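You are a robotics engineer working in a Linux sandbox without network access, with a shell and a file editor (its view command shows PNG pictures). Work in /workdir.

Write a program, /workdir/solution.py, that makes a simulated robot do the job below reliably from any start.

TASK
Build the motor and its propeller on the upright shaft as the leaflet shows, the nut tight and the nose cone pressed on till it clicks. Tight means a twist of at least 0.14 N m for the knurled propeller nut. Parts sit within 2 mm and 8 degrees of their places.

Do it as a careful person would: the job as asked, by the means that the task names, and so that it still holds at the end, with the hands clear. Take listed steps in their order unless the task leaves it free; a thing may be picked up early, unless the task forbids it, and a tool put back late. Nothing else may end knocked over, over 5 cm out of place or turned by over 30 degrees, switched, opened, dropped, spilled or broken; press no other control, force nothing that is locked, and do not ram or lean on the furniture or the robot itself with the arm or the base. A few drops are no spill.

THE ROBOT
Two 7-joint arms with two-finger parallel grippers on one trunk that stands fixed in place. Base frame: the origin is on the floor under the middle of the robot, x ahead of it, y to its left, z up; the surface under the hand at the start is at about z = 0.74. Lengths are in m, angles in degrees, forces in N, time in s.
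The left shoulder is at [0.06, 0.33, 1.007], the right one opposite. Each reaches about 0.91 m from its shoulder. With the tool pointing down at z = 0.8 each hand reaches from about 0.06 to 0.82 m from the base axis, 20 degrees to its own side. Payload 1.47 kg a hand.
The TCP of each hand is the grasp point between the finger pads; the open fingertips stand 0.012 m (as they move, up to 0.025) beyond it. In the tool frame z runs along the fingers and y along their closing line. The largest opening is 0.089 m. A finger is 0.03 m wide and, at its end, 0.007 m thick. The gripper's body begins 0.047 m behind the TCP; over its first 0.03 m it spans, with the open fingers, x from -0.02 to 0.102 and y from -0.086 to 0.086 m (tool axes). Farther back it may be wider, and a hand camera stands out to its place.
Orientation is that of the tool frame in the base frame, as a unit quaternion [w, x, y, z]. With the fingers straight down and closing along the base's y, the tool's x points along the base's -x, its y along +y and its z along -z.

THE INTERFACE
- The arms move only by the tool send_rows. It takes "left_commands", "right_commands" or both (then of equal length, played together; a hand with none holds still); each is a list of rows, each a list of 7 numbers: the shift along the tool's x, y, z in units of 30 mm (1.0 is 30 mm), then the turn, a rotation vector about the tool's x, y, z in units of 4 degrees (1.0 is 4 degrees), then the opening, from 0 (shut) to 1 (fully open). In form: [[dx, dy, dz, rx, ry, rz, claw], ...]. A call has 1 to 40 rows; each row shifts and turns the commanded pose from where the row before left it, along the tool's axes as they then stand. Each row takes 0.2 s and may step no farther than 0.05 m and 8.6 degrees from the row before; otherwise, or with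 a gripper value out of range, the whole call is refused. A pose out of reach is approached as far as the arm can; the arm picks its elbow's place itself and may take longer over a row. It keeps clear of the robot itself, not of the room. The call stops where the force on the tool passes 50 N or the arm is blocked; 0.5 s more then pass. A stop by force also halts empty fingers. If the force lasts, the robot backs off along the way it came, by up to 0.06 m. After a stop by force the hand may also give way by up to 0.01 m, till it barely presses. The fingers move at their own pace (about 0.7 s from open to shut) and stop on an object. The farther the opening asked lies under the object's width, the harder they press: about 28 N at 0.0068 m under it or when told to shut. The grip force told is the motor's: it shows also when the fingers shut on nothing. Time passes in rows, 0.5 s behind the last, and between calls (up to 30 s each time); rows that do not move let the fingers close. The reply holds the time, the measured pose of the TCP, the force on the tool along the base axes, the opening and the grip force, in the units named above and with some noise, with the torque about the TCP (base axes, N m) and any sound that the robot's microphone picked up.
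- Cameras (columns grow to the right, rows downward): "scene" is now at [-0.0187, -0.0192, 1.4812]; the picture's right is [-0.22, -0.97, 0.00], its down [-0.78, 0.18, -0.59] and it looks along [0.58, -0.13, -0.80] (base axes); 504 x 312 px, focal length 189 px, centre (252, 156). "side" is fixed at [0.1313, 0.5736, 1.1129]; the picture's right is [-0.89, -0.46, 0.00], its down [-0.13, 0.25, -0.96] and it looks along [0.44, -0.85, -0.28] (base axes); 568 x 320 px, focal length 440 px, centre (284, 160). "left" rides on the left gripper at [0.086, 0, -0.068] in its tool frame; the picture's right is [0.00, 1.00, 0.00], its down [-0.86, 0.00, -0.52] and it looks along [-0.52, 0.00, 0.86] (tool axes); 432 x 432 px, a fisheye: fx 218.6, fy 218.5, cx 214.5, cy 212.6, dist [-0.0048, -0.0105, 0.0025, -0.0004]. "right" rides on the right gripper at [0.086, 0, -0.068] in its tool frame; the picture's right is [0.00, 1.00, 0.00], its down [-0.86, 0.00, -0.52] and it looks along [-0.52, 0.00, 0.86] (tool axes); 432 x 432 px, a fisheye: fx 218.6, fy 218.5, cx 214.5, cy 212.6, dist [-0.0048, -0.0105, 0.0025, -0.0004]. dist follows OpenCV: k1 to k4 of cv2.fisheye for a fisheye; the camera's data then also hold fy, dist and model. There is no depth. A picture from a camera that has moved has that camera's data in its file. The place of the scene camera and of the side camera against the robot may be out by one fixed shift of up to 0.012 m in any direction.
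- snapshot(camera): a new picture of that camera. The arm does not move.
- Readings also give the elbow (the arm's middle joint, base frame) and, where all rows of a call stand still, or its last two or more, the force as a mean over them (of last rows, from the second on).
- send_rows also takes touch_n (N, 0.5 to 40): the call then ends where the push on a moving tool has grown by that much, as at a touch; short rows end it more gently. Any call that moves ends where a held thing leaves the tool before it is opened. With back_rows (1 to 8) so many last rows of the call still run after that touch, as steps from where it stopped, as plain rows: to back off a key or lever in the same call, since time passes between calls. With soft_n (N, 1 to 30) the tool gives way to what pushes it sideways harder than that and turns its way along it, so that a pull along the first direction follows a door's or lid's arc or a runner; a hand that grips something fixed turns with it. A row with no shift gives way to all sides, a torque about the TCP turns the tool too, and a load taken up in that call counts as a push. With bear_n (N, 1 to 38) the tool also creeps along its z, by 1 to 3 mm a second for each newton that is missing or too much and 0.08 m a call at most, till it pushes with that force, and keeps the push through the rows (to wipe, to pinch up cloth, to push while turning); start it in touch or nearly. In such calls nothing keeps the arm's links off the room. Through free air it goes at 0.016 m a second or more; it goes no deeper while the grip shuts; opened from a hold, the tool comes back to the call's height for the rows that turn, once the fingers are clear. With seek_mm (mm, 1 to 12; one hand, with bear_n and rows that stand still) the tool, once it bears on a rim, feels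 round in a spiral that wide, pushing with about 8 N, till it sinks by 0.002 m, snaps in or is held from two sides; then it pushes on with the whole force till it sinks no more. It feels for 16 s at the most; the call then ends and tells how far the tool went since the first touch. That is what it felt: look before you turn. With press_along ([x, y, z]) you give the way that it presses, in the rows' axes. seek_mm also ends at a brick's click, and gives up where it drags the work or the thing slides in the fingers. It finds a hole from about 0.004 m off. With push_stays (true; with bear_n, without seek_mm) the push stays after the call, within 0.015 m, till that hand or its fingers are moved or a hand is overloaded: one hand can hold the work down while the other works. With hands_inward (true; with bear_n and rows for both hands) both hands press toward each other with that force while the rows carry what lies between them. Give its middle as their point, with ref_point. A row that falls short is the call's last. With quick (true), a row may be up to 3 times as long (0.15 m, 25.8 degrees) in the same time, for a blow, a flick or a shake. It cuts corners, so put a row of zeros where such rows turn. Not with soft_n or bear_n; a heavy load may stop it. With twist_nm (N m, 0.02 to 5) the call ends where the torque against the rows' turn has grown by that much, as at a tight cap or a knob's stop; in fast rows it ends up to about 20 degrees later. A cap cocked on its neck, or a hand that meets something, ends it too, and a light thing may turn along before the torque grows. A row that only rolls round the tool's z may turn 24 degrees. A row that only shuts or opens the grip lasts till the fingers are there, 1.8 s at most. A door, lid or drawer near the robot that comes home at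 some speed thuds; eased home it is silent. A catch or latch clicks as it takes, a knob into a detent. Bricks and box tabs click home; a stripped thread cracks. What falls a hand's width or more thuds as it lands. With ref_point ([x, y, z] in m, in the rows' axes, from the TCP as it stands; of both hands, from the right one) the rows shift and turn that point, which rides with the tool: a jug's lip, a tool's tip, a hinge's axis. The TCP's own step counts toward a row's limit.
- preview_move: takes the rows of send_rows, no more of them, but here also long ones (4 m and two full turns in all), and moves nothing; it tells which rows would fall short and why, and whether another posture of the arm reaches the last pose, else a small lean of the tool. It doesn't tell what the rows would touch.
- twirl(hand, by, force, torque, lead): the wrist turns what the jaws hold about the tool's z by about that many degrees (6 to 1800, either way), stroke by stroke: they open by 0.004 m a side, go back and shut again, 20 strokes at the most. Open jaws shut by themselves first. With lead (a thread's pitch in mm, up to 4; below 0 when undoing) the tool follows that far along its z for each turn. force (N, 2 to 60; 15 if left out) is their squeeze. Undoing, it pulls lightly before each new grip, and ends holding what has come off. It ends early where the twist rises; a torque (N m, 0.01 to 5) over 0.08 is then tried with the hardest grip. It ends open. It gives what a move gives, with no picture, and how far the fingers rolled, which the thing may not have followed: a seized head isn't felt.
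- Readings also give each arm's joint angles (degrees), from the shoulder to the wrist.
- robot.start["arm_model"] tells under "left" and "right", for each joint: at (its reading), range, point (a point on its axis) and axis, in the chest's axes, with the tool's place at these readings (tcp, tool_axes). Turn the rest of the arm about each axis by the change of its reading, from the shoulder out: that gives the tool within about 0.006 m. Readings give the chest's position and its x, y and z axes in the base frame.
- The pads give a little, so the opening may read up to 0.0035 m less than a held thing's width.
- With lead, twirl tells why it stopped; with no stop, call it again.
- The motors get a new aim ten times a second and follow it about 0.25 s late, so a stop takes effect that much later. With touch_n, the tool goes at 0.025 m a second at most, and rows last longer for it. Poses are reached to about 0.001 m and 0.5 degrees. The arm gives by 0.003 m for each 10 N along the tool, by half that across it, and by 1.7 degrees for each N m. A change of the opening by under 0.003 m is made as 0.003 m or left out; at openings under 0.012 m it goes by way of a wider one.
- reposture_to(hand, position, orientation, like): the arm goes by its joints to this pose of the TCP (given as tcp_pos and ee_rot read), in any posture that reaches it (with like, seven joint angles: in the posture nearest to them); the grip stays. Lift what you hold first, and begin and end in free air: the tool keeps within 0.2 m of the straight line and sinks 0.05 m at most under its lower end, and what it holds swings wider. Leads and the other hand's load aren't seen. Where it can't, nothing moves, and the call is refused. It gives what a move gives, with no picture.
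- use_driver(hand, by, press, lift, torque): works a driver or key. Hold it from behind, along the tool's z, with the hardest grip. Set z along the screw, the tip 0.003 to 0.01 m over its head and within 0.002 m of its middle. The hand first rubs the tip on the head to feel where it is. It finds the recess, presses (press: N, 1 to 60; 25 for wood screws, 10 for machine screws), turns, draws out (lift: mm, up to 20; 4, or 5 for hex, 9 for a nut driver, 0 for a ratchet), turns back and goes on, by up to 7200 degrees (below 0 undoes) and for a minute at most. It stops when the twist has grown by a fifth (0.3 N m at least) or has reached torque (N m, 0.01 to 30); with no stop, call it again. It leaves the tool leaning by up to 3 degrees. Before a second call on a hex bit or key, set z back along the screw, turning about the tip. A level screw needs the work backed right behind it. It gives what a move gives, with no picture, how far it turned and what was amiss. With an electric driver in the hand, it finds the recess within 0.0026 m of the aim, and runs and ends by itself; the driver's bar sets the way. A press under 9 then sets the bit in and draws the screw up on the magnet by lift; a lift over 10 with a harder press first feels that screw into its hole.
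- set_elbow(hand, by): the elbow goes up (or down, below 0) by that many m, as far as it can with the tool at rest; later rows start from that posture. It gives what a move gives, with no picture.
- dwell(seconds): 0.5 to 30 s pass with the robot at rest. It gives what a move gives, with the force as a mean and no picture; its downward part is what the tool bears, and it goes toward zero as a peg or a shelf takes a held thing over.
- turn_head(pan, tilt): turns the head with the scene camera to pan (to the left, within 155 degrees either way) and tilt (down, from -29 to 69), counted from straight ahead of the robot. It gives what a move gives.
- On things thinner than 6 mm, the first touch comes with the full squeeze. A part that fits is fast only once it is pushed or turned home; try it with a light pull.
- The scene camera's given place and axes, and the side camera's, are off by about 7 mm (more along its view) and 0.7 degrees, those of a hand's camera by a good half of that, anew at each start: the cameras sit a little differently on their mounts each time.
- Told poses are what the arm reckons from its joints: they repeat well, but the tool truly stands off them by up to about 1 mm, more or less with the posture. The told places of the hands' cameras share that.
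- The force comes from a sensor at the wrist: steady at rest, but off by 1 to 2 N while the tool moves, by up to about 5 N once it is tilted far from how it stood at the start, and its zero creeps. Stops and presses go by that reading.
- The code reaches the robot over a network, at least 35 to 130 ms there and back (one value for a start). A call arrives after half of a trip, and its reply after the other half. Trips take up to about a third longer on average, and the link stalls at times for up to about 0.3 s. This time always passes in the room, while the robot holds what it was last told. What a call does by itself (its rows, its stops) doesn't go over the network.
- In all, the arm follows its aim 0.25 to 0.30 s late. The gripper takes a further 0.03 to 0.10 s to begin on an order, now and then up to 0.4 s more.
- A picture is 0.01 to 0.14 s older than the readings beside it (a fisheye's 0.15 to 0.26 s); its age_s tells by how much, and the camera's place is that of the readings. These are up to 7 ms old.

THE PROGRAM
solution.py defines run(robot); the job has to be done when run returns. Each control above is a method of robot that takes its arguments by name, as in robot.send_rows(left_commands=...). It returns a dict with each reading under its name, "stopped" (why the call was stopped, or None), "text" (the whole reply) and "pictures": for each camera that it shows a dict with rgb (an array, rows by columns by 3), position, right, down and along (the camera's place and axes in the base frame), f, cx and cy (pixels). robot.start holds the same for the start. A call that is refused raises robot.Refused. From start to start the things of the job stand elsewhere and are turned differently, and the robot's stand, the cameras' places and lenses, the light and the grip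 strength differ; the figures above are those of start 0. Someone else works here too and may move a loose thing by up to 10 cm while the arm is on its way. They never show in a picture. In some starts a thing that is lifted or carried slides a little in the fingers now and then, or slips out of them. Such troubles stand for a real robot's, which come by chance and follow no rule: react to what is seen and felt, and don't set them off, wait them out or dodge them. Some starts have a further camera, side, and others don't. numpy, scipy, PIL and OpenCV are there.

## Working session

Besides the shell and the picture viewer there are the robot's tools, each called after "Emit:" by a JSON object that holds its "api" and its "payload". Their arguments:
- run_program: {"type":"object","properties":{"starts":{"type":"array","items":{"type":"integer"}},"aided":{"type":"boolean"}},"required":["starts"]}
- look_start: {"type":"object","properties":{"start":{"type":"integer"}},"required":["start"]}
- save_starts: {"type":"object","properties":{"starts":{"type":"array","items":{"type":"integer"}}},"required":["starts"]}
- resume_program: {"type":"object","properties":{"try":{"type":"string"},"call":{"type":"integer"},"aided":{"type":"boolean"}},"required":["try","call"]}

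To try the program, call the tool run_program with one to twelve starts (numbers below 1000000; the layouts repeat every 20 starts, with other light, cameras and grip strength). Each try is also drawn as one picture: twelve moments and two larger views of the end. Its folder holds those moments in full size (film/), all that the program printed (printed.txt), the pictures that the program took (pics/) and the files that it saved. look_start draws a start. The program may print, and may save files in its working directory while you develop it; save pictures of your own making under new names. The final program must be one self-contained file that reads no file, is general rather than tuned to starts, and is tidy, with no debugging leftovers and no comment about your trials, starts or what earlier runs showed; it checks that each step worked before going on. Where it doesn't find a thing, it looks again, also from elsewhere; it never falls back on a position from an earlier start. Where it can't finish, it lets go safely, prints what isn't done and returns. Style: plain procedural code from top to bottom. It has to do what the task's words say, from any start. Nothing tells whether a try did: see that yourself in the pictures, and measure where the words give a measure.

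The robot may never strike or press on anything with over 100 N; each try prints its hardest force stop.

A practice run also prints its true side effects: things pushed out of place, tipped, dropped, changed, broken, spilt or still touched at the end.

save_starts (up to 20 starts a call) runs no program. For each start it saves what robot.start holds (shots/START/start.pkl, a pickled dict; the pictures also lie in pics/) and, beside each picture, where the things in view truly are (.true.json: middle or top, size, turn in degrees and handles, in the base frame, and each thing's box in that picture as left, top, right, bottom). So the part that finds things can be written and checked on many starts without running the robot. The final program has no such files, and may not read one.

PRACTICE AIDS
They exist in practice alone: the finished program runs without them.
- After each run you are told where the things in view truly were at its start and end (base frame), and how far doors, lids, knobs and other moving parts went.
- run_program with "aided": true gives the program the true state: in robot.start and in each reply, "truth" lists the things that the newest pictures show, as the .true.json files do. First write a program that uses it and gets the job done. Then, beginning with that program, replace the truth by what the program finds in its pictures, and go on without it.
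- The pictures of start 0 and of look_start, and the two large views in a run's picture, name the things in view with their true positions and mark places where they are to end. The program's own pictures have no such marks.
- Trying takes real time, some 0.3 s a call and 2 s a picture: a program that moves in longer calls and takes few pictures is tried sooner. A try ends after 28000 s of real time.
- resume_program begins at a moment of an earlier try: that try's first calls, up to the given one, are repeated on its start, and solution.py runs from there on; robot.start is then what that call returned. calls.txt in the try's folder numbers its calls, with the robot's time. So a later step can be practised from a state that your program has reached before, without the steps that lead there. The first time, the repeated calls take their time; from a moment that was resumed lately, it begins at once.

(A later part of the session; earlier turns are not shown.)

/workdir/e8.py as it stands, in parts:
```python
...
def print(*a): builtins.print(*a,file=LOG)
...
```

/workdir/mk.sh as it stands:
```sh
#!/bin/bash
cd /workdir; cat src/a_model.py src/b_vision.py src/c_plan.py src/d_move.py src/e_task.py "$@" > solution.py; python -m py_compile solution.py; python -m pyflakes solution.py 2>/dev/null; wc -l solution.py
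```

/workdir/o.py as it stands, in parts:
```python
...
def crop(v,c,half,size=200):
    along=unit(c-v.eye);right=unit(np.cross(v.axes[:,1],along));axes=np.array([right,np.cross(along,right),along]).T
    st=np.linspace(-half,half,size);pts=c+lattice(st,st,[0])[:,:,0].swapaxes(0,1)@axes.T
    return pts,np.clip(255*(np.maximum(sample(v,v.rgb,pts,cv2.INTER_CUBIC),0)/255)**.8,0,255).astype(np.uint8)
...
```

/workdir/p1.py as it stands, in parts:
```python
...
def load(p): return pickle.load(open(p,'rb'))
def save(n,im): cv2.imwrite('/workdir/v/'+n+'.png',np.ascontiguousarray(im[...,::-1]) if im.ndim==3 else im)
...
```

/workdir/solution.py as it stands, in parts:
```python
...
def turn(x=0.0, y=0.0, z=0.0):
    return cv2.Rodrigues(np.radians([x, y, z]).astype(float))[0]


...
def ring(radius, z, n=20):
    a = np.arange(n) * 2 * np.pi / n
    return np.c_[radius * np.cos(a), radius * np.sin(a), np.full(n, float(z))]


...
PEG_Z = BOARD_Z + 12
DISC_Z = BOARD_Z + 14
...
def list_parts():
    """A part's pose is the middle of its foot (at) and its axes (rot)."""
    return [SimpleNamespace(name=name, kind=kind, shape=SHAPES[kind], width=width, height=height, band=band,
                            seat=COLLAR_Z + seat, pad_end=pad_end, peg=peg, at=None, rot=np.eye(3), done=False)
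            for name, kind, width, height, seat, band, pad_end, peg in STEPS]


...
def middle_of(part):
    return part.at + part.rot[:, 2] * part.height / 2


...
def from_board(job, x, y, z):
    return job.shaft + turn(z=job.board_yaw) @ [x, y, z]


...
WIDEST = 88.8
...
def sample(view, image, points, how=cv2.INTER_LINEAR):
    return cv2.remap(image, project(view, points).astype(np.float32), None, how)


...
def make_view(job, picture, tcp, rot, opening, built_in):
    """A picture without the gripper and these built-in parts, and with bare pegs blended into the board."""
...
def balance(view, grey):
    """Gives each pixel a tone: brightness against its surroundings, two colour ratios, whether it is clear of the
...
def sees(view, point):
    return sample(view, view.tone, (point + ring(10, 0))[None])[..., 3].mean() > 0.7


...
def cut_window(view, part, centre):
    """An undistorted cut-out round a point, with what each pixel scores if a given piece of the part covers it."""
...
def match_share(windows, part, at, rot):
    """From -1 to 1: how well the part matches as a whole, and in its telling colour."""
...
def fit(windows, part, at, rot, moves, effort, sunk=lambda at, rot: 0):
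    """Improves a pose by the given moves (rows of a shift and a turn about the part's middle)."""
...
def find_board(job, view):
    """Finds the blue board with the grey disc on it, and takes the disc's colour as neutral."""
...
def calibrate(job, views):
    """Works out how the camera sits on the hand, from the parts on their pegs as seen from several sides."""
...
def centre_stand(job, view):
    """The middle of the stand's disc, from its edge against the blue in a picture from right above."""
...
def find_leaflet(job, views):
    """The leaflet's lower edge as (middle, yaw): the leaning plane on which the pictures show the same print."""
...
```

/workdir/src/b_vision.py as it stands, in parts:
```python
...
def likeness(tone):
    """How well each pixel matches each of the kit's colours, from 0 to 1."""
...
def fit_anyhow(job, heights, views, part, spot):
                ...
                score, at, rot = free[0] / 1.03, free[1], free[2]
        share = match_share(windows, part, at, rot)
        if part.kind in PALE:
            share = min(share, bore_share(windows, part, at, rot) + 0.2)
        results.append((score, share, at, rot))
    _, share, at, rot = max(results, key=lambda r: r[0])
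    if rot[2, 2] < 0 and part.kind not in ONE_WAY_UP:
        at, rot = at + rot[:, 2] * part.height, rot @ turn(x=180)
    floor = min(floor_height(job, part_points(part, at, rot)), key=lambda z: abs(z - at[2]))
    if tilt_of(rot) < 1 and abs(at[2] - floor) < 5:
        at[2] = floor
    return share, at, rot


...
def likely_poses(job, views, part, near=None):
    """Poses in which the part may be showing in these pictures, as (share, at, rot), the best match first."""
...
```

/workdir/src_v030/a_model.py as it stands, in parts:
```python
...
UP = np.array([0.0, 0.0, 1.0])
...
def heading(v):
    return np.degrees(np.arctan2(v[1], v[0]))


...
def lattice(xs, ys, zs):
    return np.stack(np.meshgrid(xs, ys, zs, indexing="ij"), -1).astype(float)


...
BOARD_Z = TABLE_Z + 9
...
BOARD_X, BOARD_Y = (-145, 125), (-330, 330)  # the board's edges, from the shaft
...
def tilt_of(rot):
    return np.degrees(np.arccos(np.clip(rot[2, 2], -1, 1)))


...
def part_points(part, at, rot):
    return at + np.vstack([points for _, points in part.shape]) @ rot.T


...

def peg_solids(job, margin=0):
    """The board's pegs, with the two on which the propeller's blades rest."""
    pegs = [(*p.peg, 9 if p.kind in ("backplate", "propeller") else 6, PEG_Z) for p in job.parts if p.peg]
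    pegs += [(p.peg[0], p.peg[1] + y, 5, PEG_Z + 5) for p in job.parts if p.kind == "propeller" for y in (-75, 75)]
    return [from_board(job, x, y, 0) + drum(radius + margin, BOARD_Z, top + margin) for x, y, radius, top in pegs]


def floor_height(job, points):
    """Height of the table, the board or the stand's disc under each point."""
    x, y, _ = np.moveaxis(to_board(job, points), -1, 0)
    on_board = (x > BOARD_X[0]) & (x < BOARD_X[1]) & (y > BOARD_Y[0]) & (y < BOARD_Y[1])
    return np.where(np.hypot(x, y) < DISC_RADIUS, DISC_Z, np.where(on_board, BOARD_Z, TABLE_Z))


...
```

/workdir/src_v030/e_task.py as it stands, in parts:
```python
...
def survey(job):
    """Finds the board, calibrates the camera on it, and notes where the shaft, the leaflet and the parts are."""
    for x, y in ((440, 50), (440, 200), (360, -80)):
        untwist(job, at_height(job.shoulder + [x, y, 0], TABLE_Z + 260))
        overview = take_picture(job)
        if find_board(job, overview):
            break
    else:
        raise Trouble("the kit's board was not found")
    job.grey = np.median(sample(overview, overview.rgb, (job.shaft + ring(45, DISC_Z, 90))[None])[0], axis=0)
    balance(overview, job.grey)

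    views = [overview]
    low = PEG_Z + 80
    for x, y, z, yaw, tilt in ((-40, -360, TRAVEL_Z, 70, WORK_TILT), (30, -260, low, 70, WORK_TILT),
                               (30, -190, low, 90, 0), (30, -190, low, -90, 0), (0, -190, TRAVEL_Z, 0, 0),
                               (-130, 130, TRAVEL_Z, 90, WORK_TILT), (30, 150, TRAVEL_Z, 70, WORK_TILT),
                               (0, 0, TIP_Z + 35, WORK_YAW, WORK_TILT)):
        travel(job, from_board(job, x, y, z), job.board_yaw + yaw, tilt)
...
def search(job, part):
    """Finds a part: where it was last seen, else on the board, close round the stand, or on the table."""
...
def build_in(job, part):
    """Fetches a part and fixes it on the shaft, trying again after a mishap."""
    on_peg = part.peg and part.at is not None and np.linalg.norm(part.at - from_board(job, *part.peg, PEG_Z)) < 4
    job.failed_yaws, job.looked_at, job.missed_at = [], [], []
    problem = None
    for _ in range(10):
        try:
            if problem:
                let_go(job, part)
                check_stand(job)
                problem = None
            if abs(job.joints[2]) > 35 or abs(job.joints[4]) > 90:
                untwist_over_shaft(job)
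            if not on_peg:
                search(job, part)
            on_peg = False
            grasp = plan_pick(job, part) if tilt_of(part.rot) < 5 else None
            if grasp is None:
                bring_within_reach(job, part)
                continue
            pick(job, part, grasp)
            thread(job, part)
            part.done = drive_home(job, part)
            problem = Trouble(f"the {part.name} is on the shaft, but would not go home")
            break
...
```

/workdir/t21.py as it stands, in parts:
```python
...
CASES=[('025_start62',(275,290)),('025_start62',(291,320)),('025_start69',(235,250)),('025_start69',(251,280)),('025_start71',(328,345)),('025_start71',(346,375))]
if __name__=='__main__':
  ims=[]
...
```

```bash
cd /workdir && cat runs/030_start709/pics/004_right.json; echo; sed -n 1,200p src/d_move.py | grep -n "def take_picture" -A22; grep -n "def look_down" -A22 src/d_move.py; ls runs | sed 's/_start.*//' | uniq -c | tr '\n' ' '; nproc; du -sh runs
```

```text
{"position": [0.5001, -0.2296, 1.0992], "right": [1.0, -0.0005, 0.0002], "down": [-0.0005, -0.9942, 0.1071], "along": [0.0002, -0.1071, -0.9942], "f": 218.6, "cx": 214.5, "cy": 212.6, "fy": 218.5, "dist": [-0.0048, -0.0105, 0.0025, -0.0004], "model": "fisheye", "age_s": 0.176}
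145:def take_picture(job, of_shaft=False):
146-    picture = job.robot.snapshot(camera="right")["pictures"]["right"]
147-    return make_view(job, picture, job.tcp, job.rot, job.opening, [p for p in job.parts if p.done and not of_shaft])
148-
149-
150-def look_down(job, point, z, yaw=None):
151-    """A picture from over a point, or as near to that as the arm reaches; with z None, from as low as is safe."""
152-    yaw = heading(point - job.shoulder) + 60 if yaw is None else yaw
153-    rot = tool_axes(yaw, WORK_TILT)
154-    tcp = at_height(point - 50 * turn(z=yaw)[:, 0], z or TRAVEL_Z)
155-    tcp[0] = max(tcp[0], job.shoulder[0] + 270)
156-    while stretch(job, tcp, rot) > 610 or leaflet_height(job, tcp + ring(120, 0)).max() > tcp[2] + 30:
157-        tcp -= 10 * unit(at_height(tcp - job.shoulder, 0))
158-    if z is None:
159-        tcp[2] = min(TRAVEL_Z, lowest_look(job, tcp, rot))
160-    job.claw = WIDEST
161-    travel(job, tcp, yaw, WORK_TILT)
162-    return take_picture(job)
150:def look_down(job, point, z, yaw=None):
151-    """A picture from over a point, or as near to that as the arm reaches; with z None, from as low as is safe."""
152-    yaw = heading(point - job.shoulder) + 60 if yaw is None else yaw
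153-    rot = tool_axes(yaw, WORK_TILT)
154-    tcp = at_height(point - 50 * turn(z=yaw)[:, 0], z or TRAVEL_Z)
155-    tcp[0] = max(tcp[0], job.shoulder[0] + 270)
156-    while stretch(job, tcp, rot) > 610 or leaflet_height(job, tcp + ring(120, 0)).max() > tcp[2] + 30:
157-        tcp -= 10 * unit(at_height(tcp - job.shoulder, 0))
158-    if z is None:
159-        tcp[2] = min(TRAVEL_Z, lowest_look(job, tcp, rot))
160-    job.claw = WIDEST
161-    travel(job, tcp, yaw, WORK_TILT)
162-    return take_picture(job)
      1 002       1 003       1 004       1 005       1 006       6 007      12 008       1 009       2 010       8 011       1 012      12 013       6 014      12 015       6 016       6 017       4 019       6 025       6 029      10 030 2
7.2G	runs
```

```bash
cd /workdir && md5sum solution.py && diff -rq src src_v030; cat > rp.py <<'EOF'
# offline replay of the survey from a run's pics/ folder
from o import *
import json
from PIL import Image
CAM_AX=np.array([[0,1,0],[-0.856,0,-0.517],[-0.517,0,0.856]]).T
def pic(f):
    p=json.load(open(f[:-4]+'.json'));p['rgb']=np.array(Image.open(f).convert('RGB'))
    told=np.array([p[k] for k in ('right','down','along')]).T
    rot=told@CAM_AX.T; tcp=1000*np.array(p['position'])-rot@[86,0,-68]
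    return p,tcp,rot
def files(run):
    return sorted(glob.glob(f'/workdir/runs/{run}/pics/*_right.png'),key=lambda f:int(os.path.basename(f).split('_')[0]))[1:]
def W(job,f,opening=WIDEST):
    v=make_view(job,*pic(f),opening,[p for p in job.parts if p.done]);v.f=f;return v
def replay(run):
    fs=files(run)[:9]
    cache=f'/workdir/runs/{run}/replay.pkl'
    job=SimpleNamespace(parts=list_parts(),mount=np.zeros(6),grey=np.full(3,100.),leaflet=None)
    if os.path.exists(cache):
        d=pickle.load(open(cache,'rb'));leaf=d.pop('leaflet');vars(job).update(d)
        views=[W(job,f) for f in fs];job.leaflet=leaf
        return job,views
    o=W(job,fs[0]);assert find_board(job,o)
    job.grey=np.median(sample(o,o.rgb,(job.shaft+ring(45,DISC_Z,90))[None])[0],axis=0);balance(o,job.grey)
    views=[o]+[W(job,f) for f in fs[1:]]
    assert calibrate(job,views)
    job.shaft=(job.shaft+centre_stand(job,views[-1]))/2
    job.leaflet=find_leaflet(job,views[:2]+views[-2:])
    pickle.dump({k:v for k,v in vars(job).items() if k!='parts'},open(cache,'wb'))
    return job,views
def share_at(views,part):
    m=middle_of(part)
    vs=sorted((v for v in views if sees(v,m)),key=lambda v:np.linalg.norm(v.eye-m))[:2]
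    ws=[cut_window(v,part,m) for v in vs]
    if not ws: return np.nan
    _,at,rot=fit(ws,part,part.at,part.rot,np.diag([2,2,0,0,0,2])[[0,1,5]],30)
    return match_share(ws,part,at,rot)
if __name__=='__main__':
    for run in sys.argv[1:]:
        try: job,views=replay(run)
        except AssertionError: print(run,'no replay');continue
        out=[]
        for p in job.parts:
            if p.peg:
                p.at,p.rot=from_board(job,*p.peg,PEG_Z),turn(z=job.board_yaw+90)
                out.append(f"{p.kind[:4]} {share_at(views,p):5.2f}")
        print(run.ljust(14),job.grey,' '.join(out),flush=True)
EOF
time python rp.py $(ls runs | grep -E '^030')
```

```text
e8fdbdc7675f4e7a51ba0a8840ef3d2d  solution.py
030_start100   [126.5  122.61 104.  ] bear  0.69 bear  0.59 spac  0.69 hub  0.85 back  0.87 prop  0.56 wash  0.75 nut  0.87
030_start1012  [99.14 97.86 85.48] bear  0.65 bear  0.66 spac  0.65 hub  0.87 back  0.89 prop  0.55 wash  0.73 nut  0.87
030_start202   [95.42 90.8  80.47] bear  0.59 bear  0.55 spac  0.65 hub  0.85 back  0.91 prop  0.82 wash  0.75 nut  0.87
030_start303   [129.83 127.55 114.8 ] bear  0.55 bear  0.54 spac  0.69 hub  0.85 back  0.89 prop  0.67 wash  0.75 nut  0.86
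030_start405   [119.23 116.62 107.29] bear  0.55 bear  0.51 spac  0.69 hub  0.87 back  0.91 prop  0.60 wash  0.69 nut  0.85
030_start507   [73.18 71.22 62.02] bear  0.62 bear  0.61 spac  0.67 hub  0.89 back  0.86 prop  0.74 wash  0.88 nut  0.86
030_start608   [113.25 108.72  97.59] bear  0.68 bear  0.56 spac  0.69 hub  0.86 back  0.90 prop  0.79 wash  0.74 nut  0.85
030_start709   [87.47 81.41 73.77] bear  0.36 bear  0.13 spac  0.69 hub  0.89 back  0.89 prop  0.77 wash  0.73 nut  0.87
030_start810   [103.43 100.06  86.96] bear  0.61 bear  0.55 spac  0.66 hub  0.87 back  0.91 prop  0.70 wash  0.76 nut  0.83
030_start911   [108.27 111.12  99.44] bear  0.60 bear  0.52 spac  0.66 hub  0.85 back  0.85 prop  0.85 wash  0.76 nut  0.88
real	0m30.666s
user	0m32.116s
sys	0m1.401s
```

```bash
cd /workdir && A=$(ls runs | grep -E '^(008|011|013|014|015|016|017|019|025|029)' | awk -F_start '{r[$2]=$0} END{for(k in r) print r[k]}' | sort); echo $A > /tmp/old_runs; N=$(echo $A | wc -w); echo $N; (python rp.py $(echo $A | cut -d' ' -f1-$((N/2))) > /tmp/o1.txt 2>&1 &) ; python rp.py $(echo $A | cut -d' ' -f$((N/2+1))-) > /tmp/o2.txt 2>&1; sleep 8; cat /tmp/o1.txt /tmp/o2.txt | sed 's/ \+/ /g; s/bear //g; s/spac //; s/hub //; s/back //; s/prop //; s/wash //; s/nut //'
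```

```text
61
008_start10 [118.12 116.13 101.92] 0.45 0.54 0.64 0.82 0.87 0.59 0.83 0.65
008_start12 [131.7 126.68 107.3 ] 0.49 0.37 0.57 0.81 0.79 0.66 0.80 0.68
008_start14 [99.41 97.57 87.94] 0.39 0.22 0.62 0.85 0.86 0.57 0.83 0.64
008_start16 [98.99 97.05 85.57] 0.43 0.47 0.67 0.87 0.86 0.65 0.73 0.61
008_start18 [82.66 77.08 66.75] 0.39 0.51 0.64 0.83 0.88 0.56 0.73 0.74
008_start19 [111.44 103.92 90.44] 0.38 0.36 0.70 0.85 0.87 0.66 0.84 0.68
008_start6 [121.99 121.53 107.52] 0.38 0.38 0.69 0.85 0.86 0.57 0.77 0.67
008_start8 [103.02 100.12 85.11] 0.43 0.49 0.68 0.85 0.86 0.66 0.83 0.51
008_start9 [95.26 94.86 81.41] 0.43 0.59 0.62 0.83 0.89 0.69 0.83 0.71
011_start0 [127.85 124.25 107.62] 0.66 0.58 0.67 0.85 0.89 0.80 0.71 0.87
011_start1 [99.19 94.11 83.3 ] 0.58 0.59 0.67 0.88 0.92 0.80 0.73 0.85
011_start11 [120.06 116.73 100.69] 0.58 0.56 0.66 0.85 0.84 0.58 0.74 0.84
011_start17 [109.35 101.89 86.29] 0.59 0.57 0.67 0.87 0.86 0.77 0.75 0.88
011_start2 [109.87 110.65 97.84] 0.64 0.61 0.68 0.87 0.87 0.69 0.79 0.87
011_start3 [111.08 111.29 103.04] 0.54 0.50 0.71 0.88 0.90 0.84 0.72 0.85
011_start5 [101.25 100.84 87.8 ] 0.65 0.53 0.65 0.84 0.91 0.68 0.75 0.85
011_start7 [64.85 60.47 52.37] 0.53 0.44 0.65 0.88 0.90 0.82 0.72 0.87
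013_start27 [79.71 79.46 71.28] 0.60 0.59 0.67 0.88 0.88 0.71 0.69 0.86
013_start28 [105.38 102.72 87.14] 0.57 0.54 0.72 0.85 0.73 0.77 0.73 0.87
013_start29 [87.19 80.48 73.1 ] 0.42 0.36 0.65 0.85 0.79 0.72 0.73 0.87
013_start30 [101.05 96.12 80.36] 0.61 0.52 0.67 0.88 0.77 0.79 0.73 0.88
013_start33 [76.55 72.07 62.49] 0.58 0.61 0.63 0.86 0.73 0.56 0.78 0.90
013_start34 [81.03 79.19 69.84] 0.62 0.57 0.65 0.87 0.86 0.84 0.79 0.87
013_start39 [99.22 94.42 82.33] 0.67 0.58 0.62 0.85 0.85 0.80 0.72 0.88
014_start13 [96.36 93.92 88.37] 0.64 0.57 0.66 0.87 0.85 0.64 0.78 0.87
014_start24 [94.82 92.3 80.67] 0.54 0.42 0.68 0.88 0.88 0.81 0.70 0.86
014_start26 [113.4 114.79 106.62] 0.64 0.51 0.62 0.86 0.86 0.59 0.76 0.86
014_start35 [104.69 103.16 95.01] 0.60 0.60 0.67 0.86 0.92 0.86 0.67 0.85
014_start36 [90.79 93.13 82.29] 0.57 0.61 0.68 0.89 0.88 0.78 0.74 0.87
014_start38 [72.49 69.29 62.19] 0.67 0.55 0.63 0.87 0.85 0.80 0.68 0.88
015_start40 [113.09 113.45 106.07] 0.63 0.59 0.68 0.88 0.87 0.79 0.73 0.86
015_start41 [93.92 93.7 89.29] 0.66 0.55 0.66 0.88 0.86 0.83 0.76 0.88
015_start42 [108.34 105.83 90.84] 0.69 0.63 0.65 0.86 0.90 0.82 0.71 0.87
015_start43 [148.93 150.99 134.93] 0.70 0.63 0.69 0.83 0.89 0.48 0.73 0.86
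015_start45 [120.86 110.11 90.55] 0.65 0.54 0.67 0.82 0.72 0.71 0.70 0.88
015_start47 [84.17 82.8 76.17] 0.66 0.58 0.64 0.86 0.91 0.73 0.72 0.86
015_start48 [90.72 87.17 75.7 ] 0.50 0.45 0.68 0.86 0.85 0.65 0.73 0.87
015_start49 [85.81 93.51 87.99] 0.66 0.60 0.64 0.87 0.85 0.81 0.76 0.86
015_start50 [90.2 85.31 72.36] 0.60 0.52 0.70 0.89 0.86 0.72 0.73 0.84
015_start51 [116.88 115.93 108.84] 0.60 0.55 0.67 0.86 0.85 0.72 0.75 0.88
015_start52 [91.18 87.98 74.98] 0.66 0.61 0.65 0.88 0.91 0.74 0.77 0.86
015_start54 [98.57 95.84 85.94] 0.71 0.60 0.66 0.85 0.90 0.75 0.72 0.88
017_start63 [109.79 107.15 93.77] 0.62 0.56 0.66 0.86 0.89 0.81 0.79 0.89
017_start70 [83.35 84.83 75.94] 0.67 0.59 0.64 0.85 0.86 0.77 0.75 0.89
017_start74 [93.87 93.03 80.5 ] 0.61 0.63 0.68 0.88 0.92 0.79 0.75 0.85
019_start60 [116.43 110.89 97.91] 0.65 0.57 0.69 0.85 0.86 0.76 0.74 0.87
019_start61 [98.15 98.56 87.06] 0.64 0.59 0.69 0.86 0.90 0.56 0.79 0.83
019_start68 [103.36 102.28 88.8 ] 0.67 0.64 0.64 0.87 0.86 0.80 0.77 0.89
019_start72 [107.85 109.34 96.11] 0.65 0.59 0.64 0.86 0.84 0.54 0.88 0.85
025_start62 [111.15 107.21 91.33] 0.69 0.66 0.64 0.81 0.86 0.65 0.70 0.89
025_start66 [109.54 109.93 96.66] 0.64 0.60 0.70 0.87 0.87 0.81 0.76 0.85
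025_start69 [100.73 97.96 83.05] 0.69 0.67 0.70 0.86 0.81 0.70 0.73 0.88
025_start71 [93.38 92.28 84.34] 0.59 0.51 0.66 0.90 0.91 0.75 0.75 0.85
025_start75 [117.24 117.27 103.46] 0.62 0.55 0.69 0.86 0.90 0.72 0.72 0.86
025_start77 [112.17 106.62 93.6 ] 0.58 0.53 0.64 0.86 0.89 0.80 0.74 0.88
029_start81 [103.79 99.98 88.35] 0.59 0.57 0.65 0.86 0.84 0.76 0.72 0.90
029_start84 [97.17 94.95 84.96] 0.66 0.59 0.69 0.86 0.71 0.78 0.75 0.86
029_start86 [116.33 104.94 90.86] 0.29 0.20 0.64 0.83 0.61 0.67 0.70 0.87
029_start93 [103.55 102.31 91.7 ] 0.60 0.59 0.71 0.87 0.89 0.78 0.77 0.85
029_start95 [100.88 103.84 96.55] 0.67 0.60 0.67 0.84 0.91 0.77 0.72 0.88
029_start97 [132.09 130.49 114.45] 0.68 0.64 0.74 0.84 0.86 0.61 0.76 0.87
```

```bash
cd /workdir && cat > t1.py <<'EOF'
from rp import *
rows=[]
for run in ('030_start709','029_start86','013_start29','030_start100','015_start49'):
    job,views=replay(run)
    p=job.parts[3];p.at=from_board(job,*p.peg,PEG_Z);m=middle_of(p)
    vs=sorted((v for v in views if sees(v,m)),key=lambda v:np.linalg.norm(v.eye-m))[:2]
    row=[]
    for v in vs:
        pts,im=crop(v,m,22,200);t=sample(v,v.tone,pts);L=likeness(t)
        row+= [im,g3(L['seal']),g3(0.5+5*(t[...,1]-0.52*t[...,2]))]
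        seal=sample(v,v.tone,(p.at+ring(5.2,6,40))[None])[0][:,:3].mean(0)
        bd=np.median(sample(v,v.tone,(p.at+ring(25,-12,60))[None])[0][:,:3],0)
        print(run,os.path.basename(v.f),'seal',np.round(seal,3),round(seal[1]-.52*seal[2],3),'board',np.round(bd,3),round(bd[1]-.52*bd[2],3))
    # board colour over all views
    face=lattice(np.linspace(*BOARD_X,19),np.linspace(*BOARD_Y,43),[BOARD_Z])[1:-1,1:-1,0]
    for v in views:
        t=sample(v,v.tone,job.shaft+face@turn(z=job.board_yaw).T).reshape(-1,5);t=t[t[:,3]>.9]
        d=sample(v,v.tone,(job.shaft+ring(45,DISC_Z,90))[None])[0];d=d[d[:,3]>.9]
        print('    board',np.round(np.median(t[:,1]-.52*t[:,2]),3),np.round(np.median(t[:,1:3],0),3),'disc',np.round(np.median(d[:,1:3],0),3) if len(d) else '') if run[-3:] in('709','100') else 0
    rows.append(np.hstack(row))
Image.fromarray(np.vstack(rows)).save('/tmp/b1.png')
EOF
python t1.py
```

```text
030_start709 029_right.png seal [ 0.24 -0.06 -0.2 ] 0.039 board [-0.07 -0.12 -0.21] -0.015
030_start709 032_right.png seal [ 0.21 -0.06 -0.21] 0.05 board [-0.03 -0.15 -0.25] -0.018
    board -0.014 [-0.13 -0.22] disc [-0.02  0.  ]
    board -0.013 [-0.13 -0.22] disc [-0.03 -0.  ]
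    board -0.015 [-0.12 -0.2 ] disc [-0.02  0.01]
    board -0.015 [-0.13 -0.22] disc [-0.03  0.  ]
    board -0.015 [-0.11 -0.19] disc [-0.02  0.01]
    board -0.014 [-0.12 -0.2 ] disc [-0.02  0.01]
    board -0.015 [-0.14 -0.25] disc [-0.03 -0.02]
    board -0.014 [-0.12 -0.21] disc [-0.02 -0.  ]
    board -0.014 [-0.13 -0.23] disc [-0.01  0.02]
029_start86 029_right.png seal [ 0.23 -0.04 -0.16] 0.05 board [-0.06 -0.13 -0.2 ] -0.022
029_start86 032_right.png seal [ 0.22 -0.04 -0.17] 0.051 board [-0.06 -0.14 -0.22] -0.019
013_start29 029_right.png seal [ 0.27 -0.05 -0.19] 0.053 board [-0.08 -0.12 -0.2 ] -0.015
013_start29 032_right.png seal [ 0.25 -0.04 -0.19] 0.056 board [-0.03 -0.14 -0.24] -0.019
030_start100 029_right.png seal [ 0.3  -0.03 -0.19] 0.072 board [-0.06 -0.1  -0.21] 0.006
030_start100 032_right.png seal [ 0.23 -0.02 -0.18] 0.073 board [-0.03 -0.12 -0.24] -0.0
    board 0.004 [-0.11 -0.21] disc [-0. -0.]
    board 0.006 [-0.1  -0.21] disc [-0.    0.01]
    board 0.006 [-0.1 -0.2] disc [-0.    0.01]
    board 0.004 [-0.11 -0.22] disc [-0.  0.]
    board 0.002 [-0.09 -0.18] disc [-0.    0.02]
    board 0.004 [-0.1  -0.19] disc [-0.    0.01]
    board 0.004 [-0.12 -0.23] disc [-0.   -0.01]
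    board 0.003 [-0.11 -0.21] disc [0.   0.01]
    board 0.005 [-0.11 -0.22] disc [0.01 0.02]
015_start49 029_right.png seal [ 0.25 -0.03 -0.19] 0.07 board [-0.07 -0.11 -0.21] -0.0
015_start49 032_right.png seal [ 0.23 -0.02 -0.17] 0.073 board [-0.03 -0.14 -0.25] -0.01
```

View /tmp/b1.png

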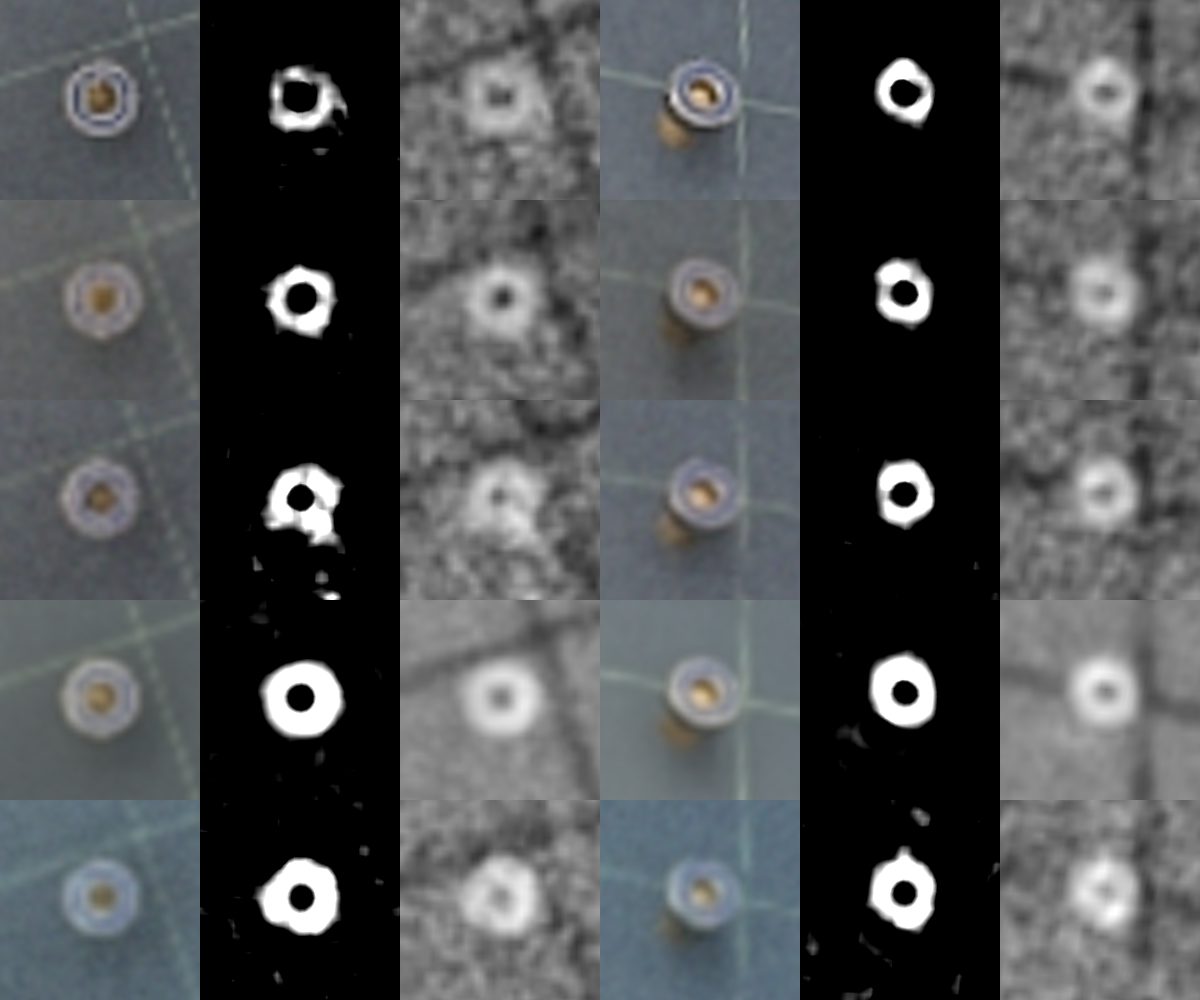

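```bash
cd /workdir && cat > t2.py <<'EOF'
from rp import *
runs=open('/tmp/old_runs').read().split()+sorted(os.path.basename(r) for r in glob.glob('runs/030_*'))
runs=[r for r in runs if not r.startswith('008')]
res={}
for run in runs:
    job,views=replay(run);o=views[0]
    raw=SimpleNamespace(parts=job.parts,mount=np.zeros(6),grey=np.full(3,100.),leaflet=None);o0=W(raw,o.f);find_board(raw,o0)
    rings=np.array([ring(r,DISC_Z,180) for r in range(24,54,2)])
    def gm(v,shaft,blur):
        im=cv2.GaussianBlur(v.rgb,None,blur) if blur else v.rgb
        return np.median(sample(v,im,shaft+rings),axis=(0,1))
    cands=dict(old=job.grey,dense=gm(o0,raw.shaft,0),blur=gm(o0,raw.shaft,1.5),cal=gm(o,job.shaft,1.5),top=gm(views[-1],job.shaft,1.5))
    face=lattice(np.linspace(*BOARD_X,19),np.linspace(*BOARD_Y,43),[BOARD_Z])[1:-1,1:-1,0]
    for k,g in cands.items():
        vs=views[6:8]
        for v in vs: balance(v,g)
        t=np.vstack([sample(v,v.tone,job.shaft+face@turn(z=job.board_yaw).T).reshape(-1,5) for v in vs]);t=t[t[:,3]>.9]
        p=job.parts[3];p.at,p.rot=from_board(job,*p.peg,PEG_Z),np.eye(3)
        res.setdefault(k,[]).append((np.median(t[:,1]-.52*t[:,2]),share_at(vs,p)))
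for k,r in res.items():
    r=np.array(r);print(k.ljust(6),'board mean %.4f sd %.4f min %.4f max %.4f'%(r[:,0].mean(),r[:,0].std(),r[:,0].min(),r[:,0].max()),'share lowest',np.sort(r[:,1])[:6],'median %.2f'%np.median(r[:,1]))
EOF
time python t2.py
```

```text
old    board mean 0.0001 sd 0.0062 min -0.0222 max 0.0131 share lowest [0.14 0.18 0.35 0.39 0.42 0.44] median 0.54
dense  board mean 0.0022 sd 0.0022 min -0.0023 max 0.0066 share lowest [0.44 0.45 0.46 0.46 0.46 0.47] median 0.55
blur   board mean 0.0021 sd 0.0022 min -0.0021 max 0.0065 share lowest [0.44 0.45 0.46 0.46 0.47 0.47] median 0.55
cal    board mean 0.0022 sd 0.0021 min -0.0033 max 0.0059 share lowest [0.44 0.45 0.45 0.46 0.47 0.47] median 0.55
top    board mean 0.0047 sd 0.0022 min -0.0000 max 0.0098 share lowest [0.46 0.47 0.48 0.48 0.48 0.49] median 0.57
real	0m41.295s
user	0m40.455s
sys	0m0.445s
```

```bash
cd /workdir && python - <<'EOF'
s=open('src/e_task.py').read()
old="""    job.grey = np.median(sample(overview, overview.rgb, (job.shaft + ring(45, DISC_Z, 90))[None])[0], axis=0)
"""
new="""    disc = job.shaft + np.array([ring(radius, DISC_Z, 180) for radius in range(24, 54, 2)])
    job.grey = np.median(sample(overview, overview.rgb, disc), axis=(0, 1))
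"""
assert s.count(old)==1
open('src/e_task.py','w').write(s.replace(old,new))
s=open('rp.py').read()
old="job.grey=np.median(sample(o,o.rgb,(job.shaft+ring(45,DISC_Z,90))[None])[0],axis=0)"
assert s.count(old)==1
open('rp.py','w').write(s.replace(old,"job.grey=np.median(sample(o,o.rgb,job.shaft+np.array([ring(r,DISC_Z,180) for r in range(24,54,2)])),axis=(0,1))"))
EOF
rm -f runs/*/replay.pkl
cat > t3.py <<'EOF'
from rp import *
run='030_start709'
job,views=replay(run)
for p in job.parts:
    if p.peg:
        p.at,p.rot=from_board(job,*p.peg,PEG_Z),turn(z=job.board_yaw+90);print(p.name,round(share_at(views,p),2),end='; ')
print()
for p in job.parts[:3]: p.at=job.shaft+UP*p.seat;p.done=True
b=job.parts[3];peg=b.at.copy();print('peg',peg)
for nums in ((177,179,181,183,185,187),(191,195,199),(204,208,212),(699,703,707),(515,517,519,521,523,526)):
    vs=[W(job,f'runs/{run}/pics/{n:03d}_right.png') for n in nums];b.at=None
    print(nums,[(round(s,2),np.round(at),round(tilt_of(r))) for s,at,r in likely_poses(job,vs,b)[:3]])
EOF
python t3.py
```

```text
lower bearing 0.57; upper bearing 0.51; spacer 0.69; drive hub 0.89; backplate 0.89; propeller 0.78; washer 0.73; nut 0.88; 
peg [565.38 -60.35 761.  ]
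(177, 179, 181, 183, 185, 187) [(np.float32(0.47), array([565., -61., 764.]), 17), (np.float32(-0.08), array([409.,  81., 761.]), 71), (np.float32(-0.1), array([336.,  66., 754.]), 90)]
(191, 195, 199) [(np.float32(0.56), array([565., -60., 762.]), 12), (np.float32(0.0), array([ 407., -262.,  757.]), 90), (np.float32(0.0), array([ 471., -233.,  777.]), 90)]
(204, 208, 212) [(np.float32(0.1), array([ 613., -378.,  757.]), 90), (np.float32(-0.3), array([ 495., -397.,  762.]), 81)]
(699, 703, 707) [(np.float32(0.56), array([565., -60., 762.]), 5), (np.float32(0.12), array([360.,  82., 755.]), 34), (np.float32(0.03), array([ 342., -144.,  757.]), 90)]
(515, 517, 519, 521, 523, 526) [(np.float32(0.47), array([565., -61., 764.]), 21), (np.float32(0.14), array([ 390., -582.,  762.]), 90)]
```

```bash
cd /workdir && python - <<'EOF'
def rep(f,old,new):
    s=open(f).read();assert s.count(old)==1,(f,old);open(f,'w').write(s.replace(old,new))
rep('src/a_model.py','''def peg_solids(job, margin=0):''','''def on_peg(job, part, at):
    return part.peg is not None and at is not None and np.linalg.norm(at - from_board(job, *part.peg, PEG_Z)) < 4


def peg_solids(job, margin=0):''')
rep('src/b_vision.py','''    floor = min(floor_height(job, part_points(part, at, rot)), key=lambda z: abs(z - at[2]))
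''','''    if on_peg(job, part, at) and tilt_of(rot) < 25:  # the peg holds it level
        return share, from_board(job, *part.peg, PEG_Z), turn(z=heading(rot[:, 0]))
    floor = min(floor_height(job, part_points(part, at, rot)), key=lambda z: abs(z - at[2]))
''')
rep('src/e_task.py','''    on_peg = part.peg and part.at is not None and np.linalg.norm(part.at - from_board(job, *part.peg, PEG_Z)) < 4
''','''    place_known = on_peg(job, part, part.at)
''')
rep('src/e_task.py','''            if not on_peg:
                search(job, part)
            on_peg = False
''','''            if not place_known:
                search(job, part)
            place_known = False
''')
EOF
grep -n "on_peg" src/[a-e]_*.py; python t3.py; ./mk.sh && cp solution.py /tmp/final_candidate.py && ./mk.sh src/z_dev.py; cat sd.py
```

```text
src/a_model.py:154:def on_peg(job, part, at):
src/b_vision.py:240:    if on_peg(job, part, at) and tilt_of(rot) < 25:  # the peg holds it level
src/e_task.py:361:    place_known = on_peg(job, part, part.at)
lower bearing 0.57; upper bearing 0.51; spacer 0.69; drive hub 0.89; backplate 0.89; propeller 0.78; washer 0.73; nut 0.87; 
peg [565.38 -60.35 761.  ]
(177, 179, 181, 183, 185, 187) [(np.float32(0.47), array([565., -60., 761.]), 0), (np.float32(-0.08), array([409.,  81., 761.]), 71), (np.float32(-0.1), array([336.,  66., 754.]), 90)]
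(191, 195, 199) [(np.float32(0.56), array([565., -60., 761.]), 0), (np.float32(0.0), array([ 407., -262.,  757.]), 90), (np.float32(0.0), array([ 471., -233.,  777.]), 90)]
(204, 208, 212) [(np.float32(0.1), array([ 613., -378.,  757.]), 90), (np.float32(-0.3), array([ 495., -397.,  762.]), 81)]
(699, 703, 707) [(np.float32(0.56), array([565., -60., 761.]), 0), (np.float32(0.12), array([360.,  82., 755.]), 34), (np.float32(0.03), array([ 342., -144.,  757.]), 90)]
(515, 517, 519, 521, 523, 526) [(np.float32(0.47), array([565., -60., 761.]), 0), (np.float32(0.14), array([ 390., -582.,  762.]), 90)]
1462 solution.py
1544 solution.py
# one line per part that had trouble
import sys,re,glob,itertools
for d in sorted(glob.glob(f'runs/{sys.argv[1]}_start{sys.argv[2] if len(sys.argv)>2 else "*"}')):
    print('##',d[5:],open(d+'/printed.txt').read().strip()[:70])
    for sec in open(d+'/log.txt').read().split('\n== ')[1:]:
        L=sec.split('\n');ev=[];ns=[l.split()[0] for l in L if l[:1].isdigit()];want=False
        for l in L:
            if 'TESTDROP' in l: ev.append('DROP');want=True
            elif 'left the tool' in l and l[0].isdigit(): ev.append('SLIP@'+l.split()[1]);want=True
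            elif want and l[:1].isdigit() and ' search ' in l and ' T[' in l: ev.append(re.sub(' +',' ',re.search(r'T\[[^]]*\]/\d+',l)[0]));want=False
            elif 'TROUBLE' in l and not any(k in l for k in('test drop','build_in','left the tool')): ev.append(l.split()[2]+':'+' '.join(l.split()[-3:]))
            elif '* plan_turnover' in l: ev.append('noplan' if 'None' in l else 'turn')
            elif 'seat False' in l or 'Error' in l or 'REFUSED' in l and 'preview' not in l: ev.append(l.strip()[:80])
            elif ' swing_propeller ' in l: ev.append('swing')
        ev=[k+(f'x{n}' if n>1 and k!='swing' else '') for k,n in ((k,len(list(g))) for k,g in itertools.groupby(ev))]
        if ev: print('  ',L[0],f'{ns[0]}-{ns[-1]}',', '.join(ev)[:260])
```

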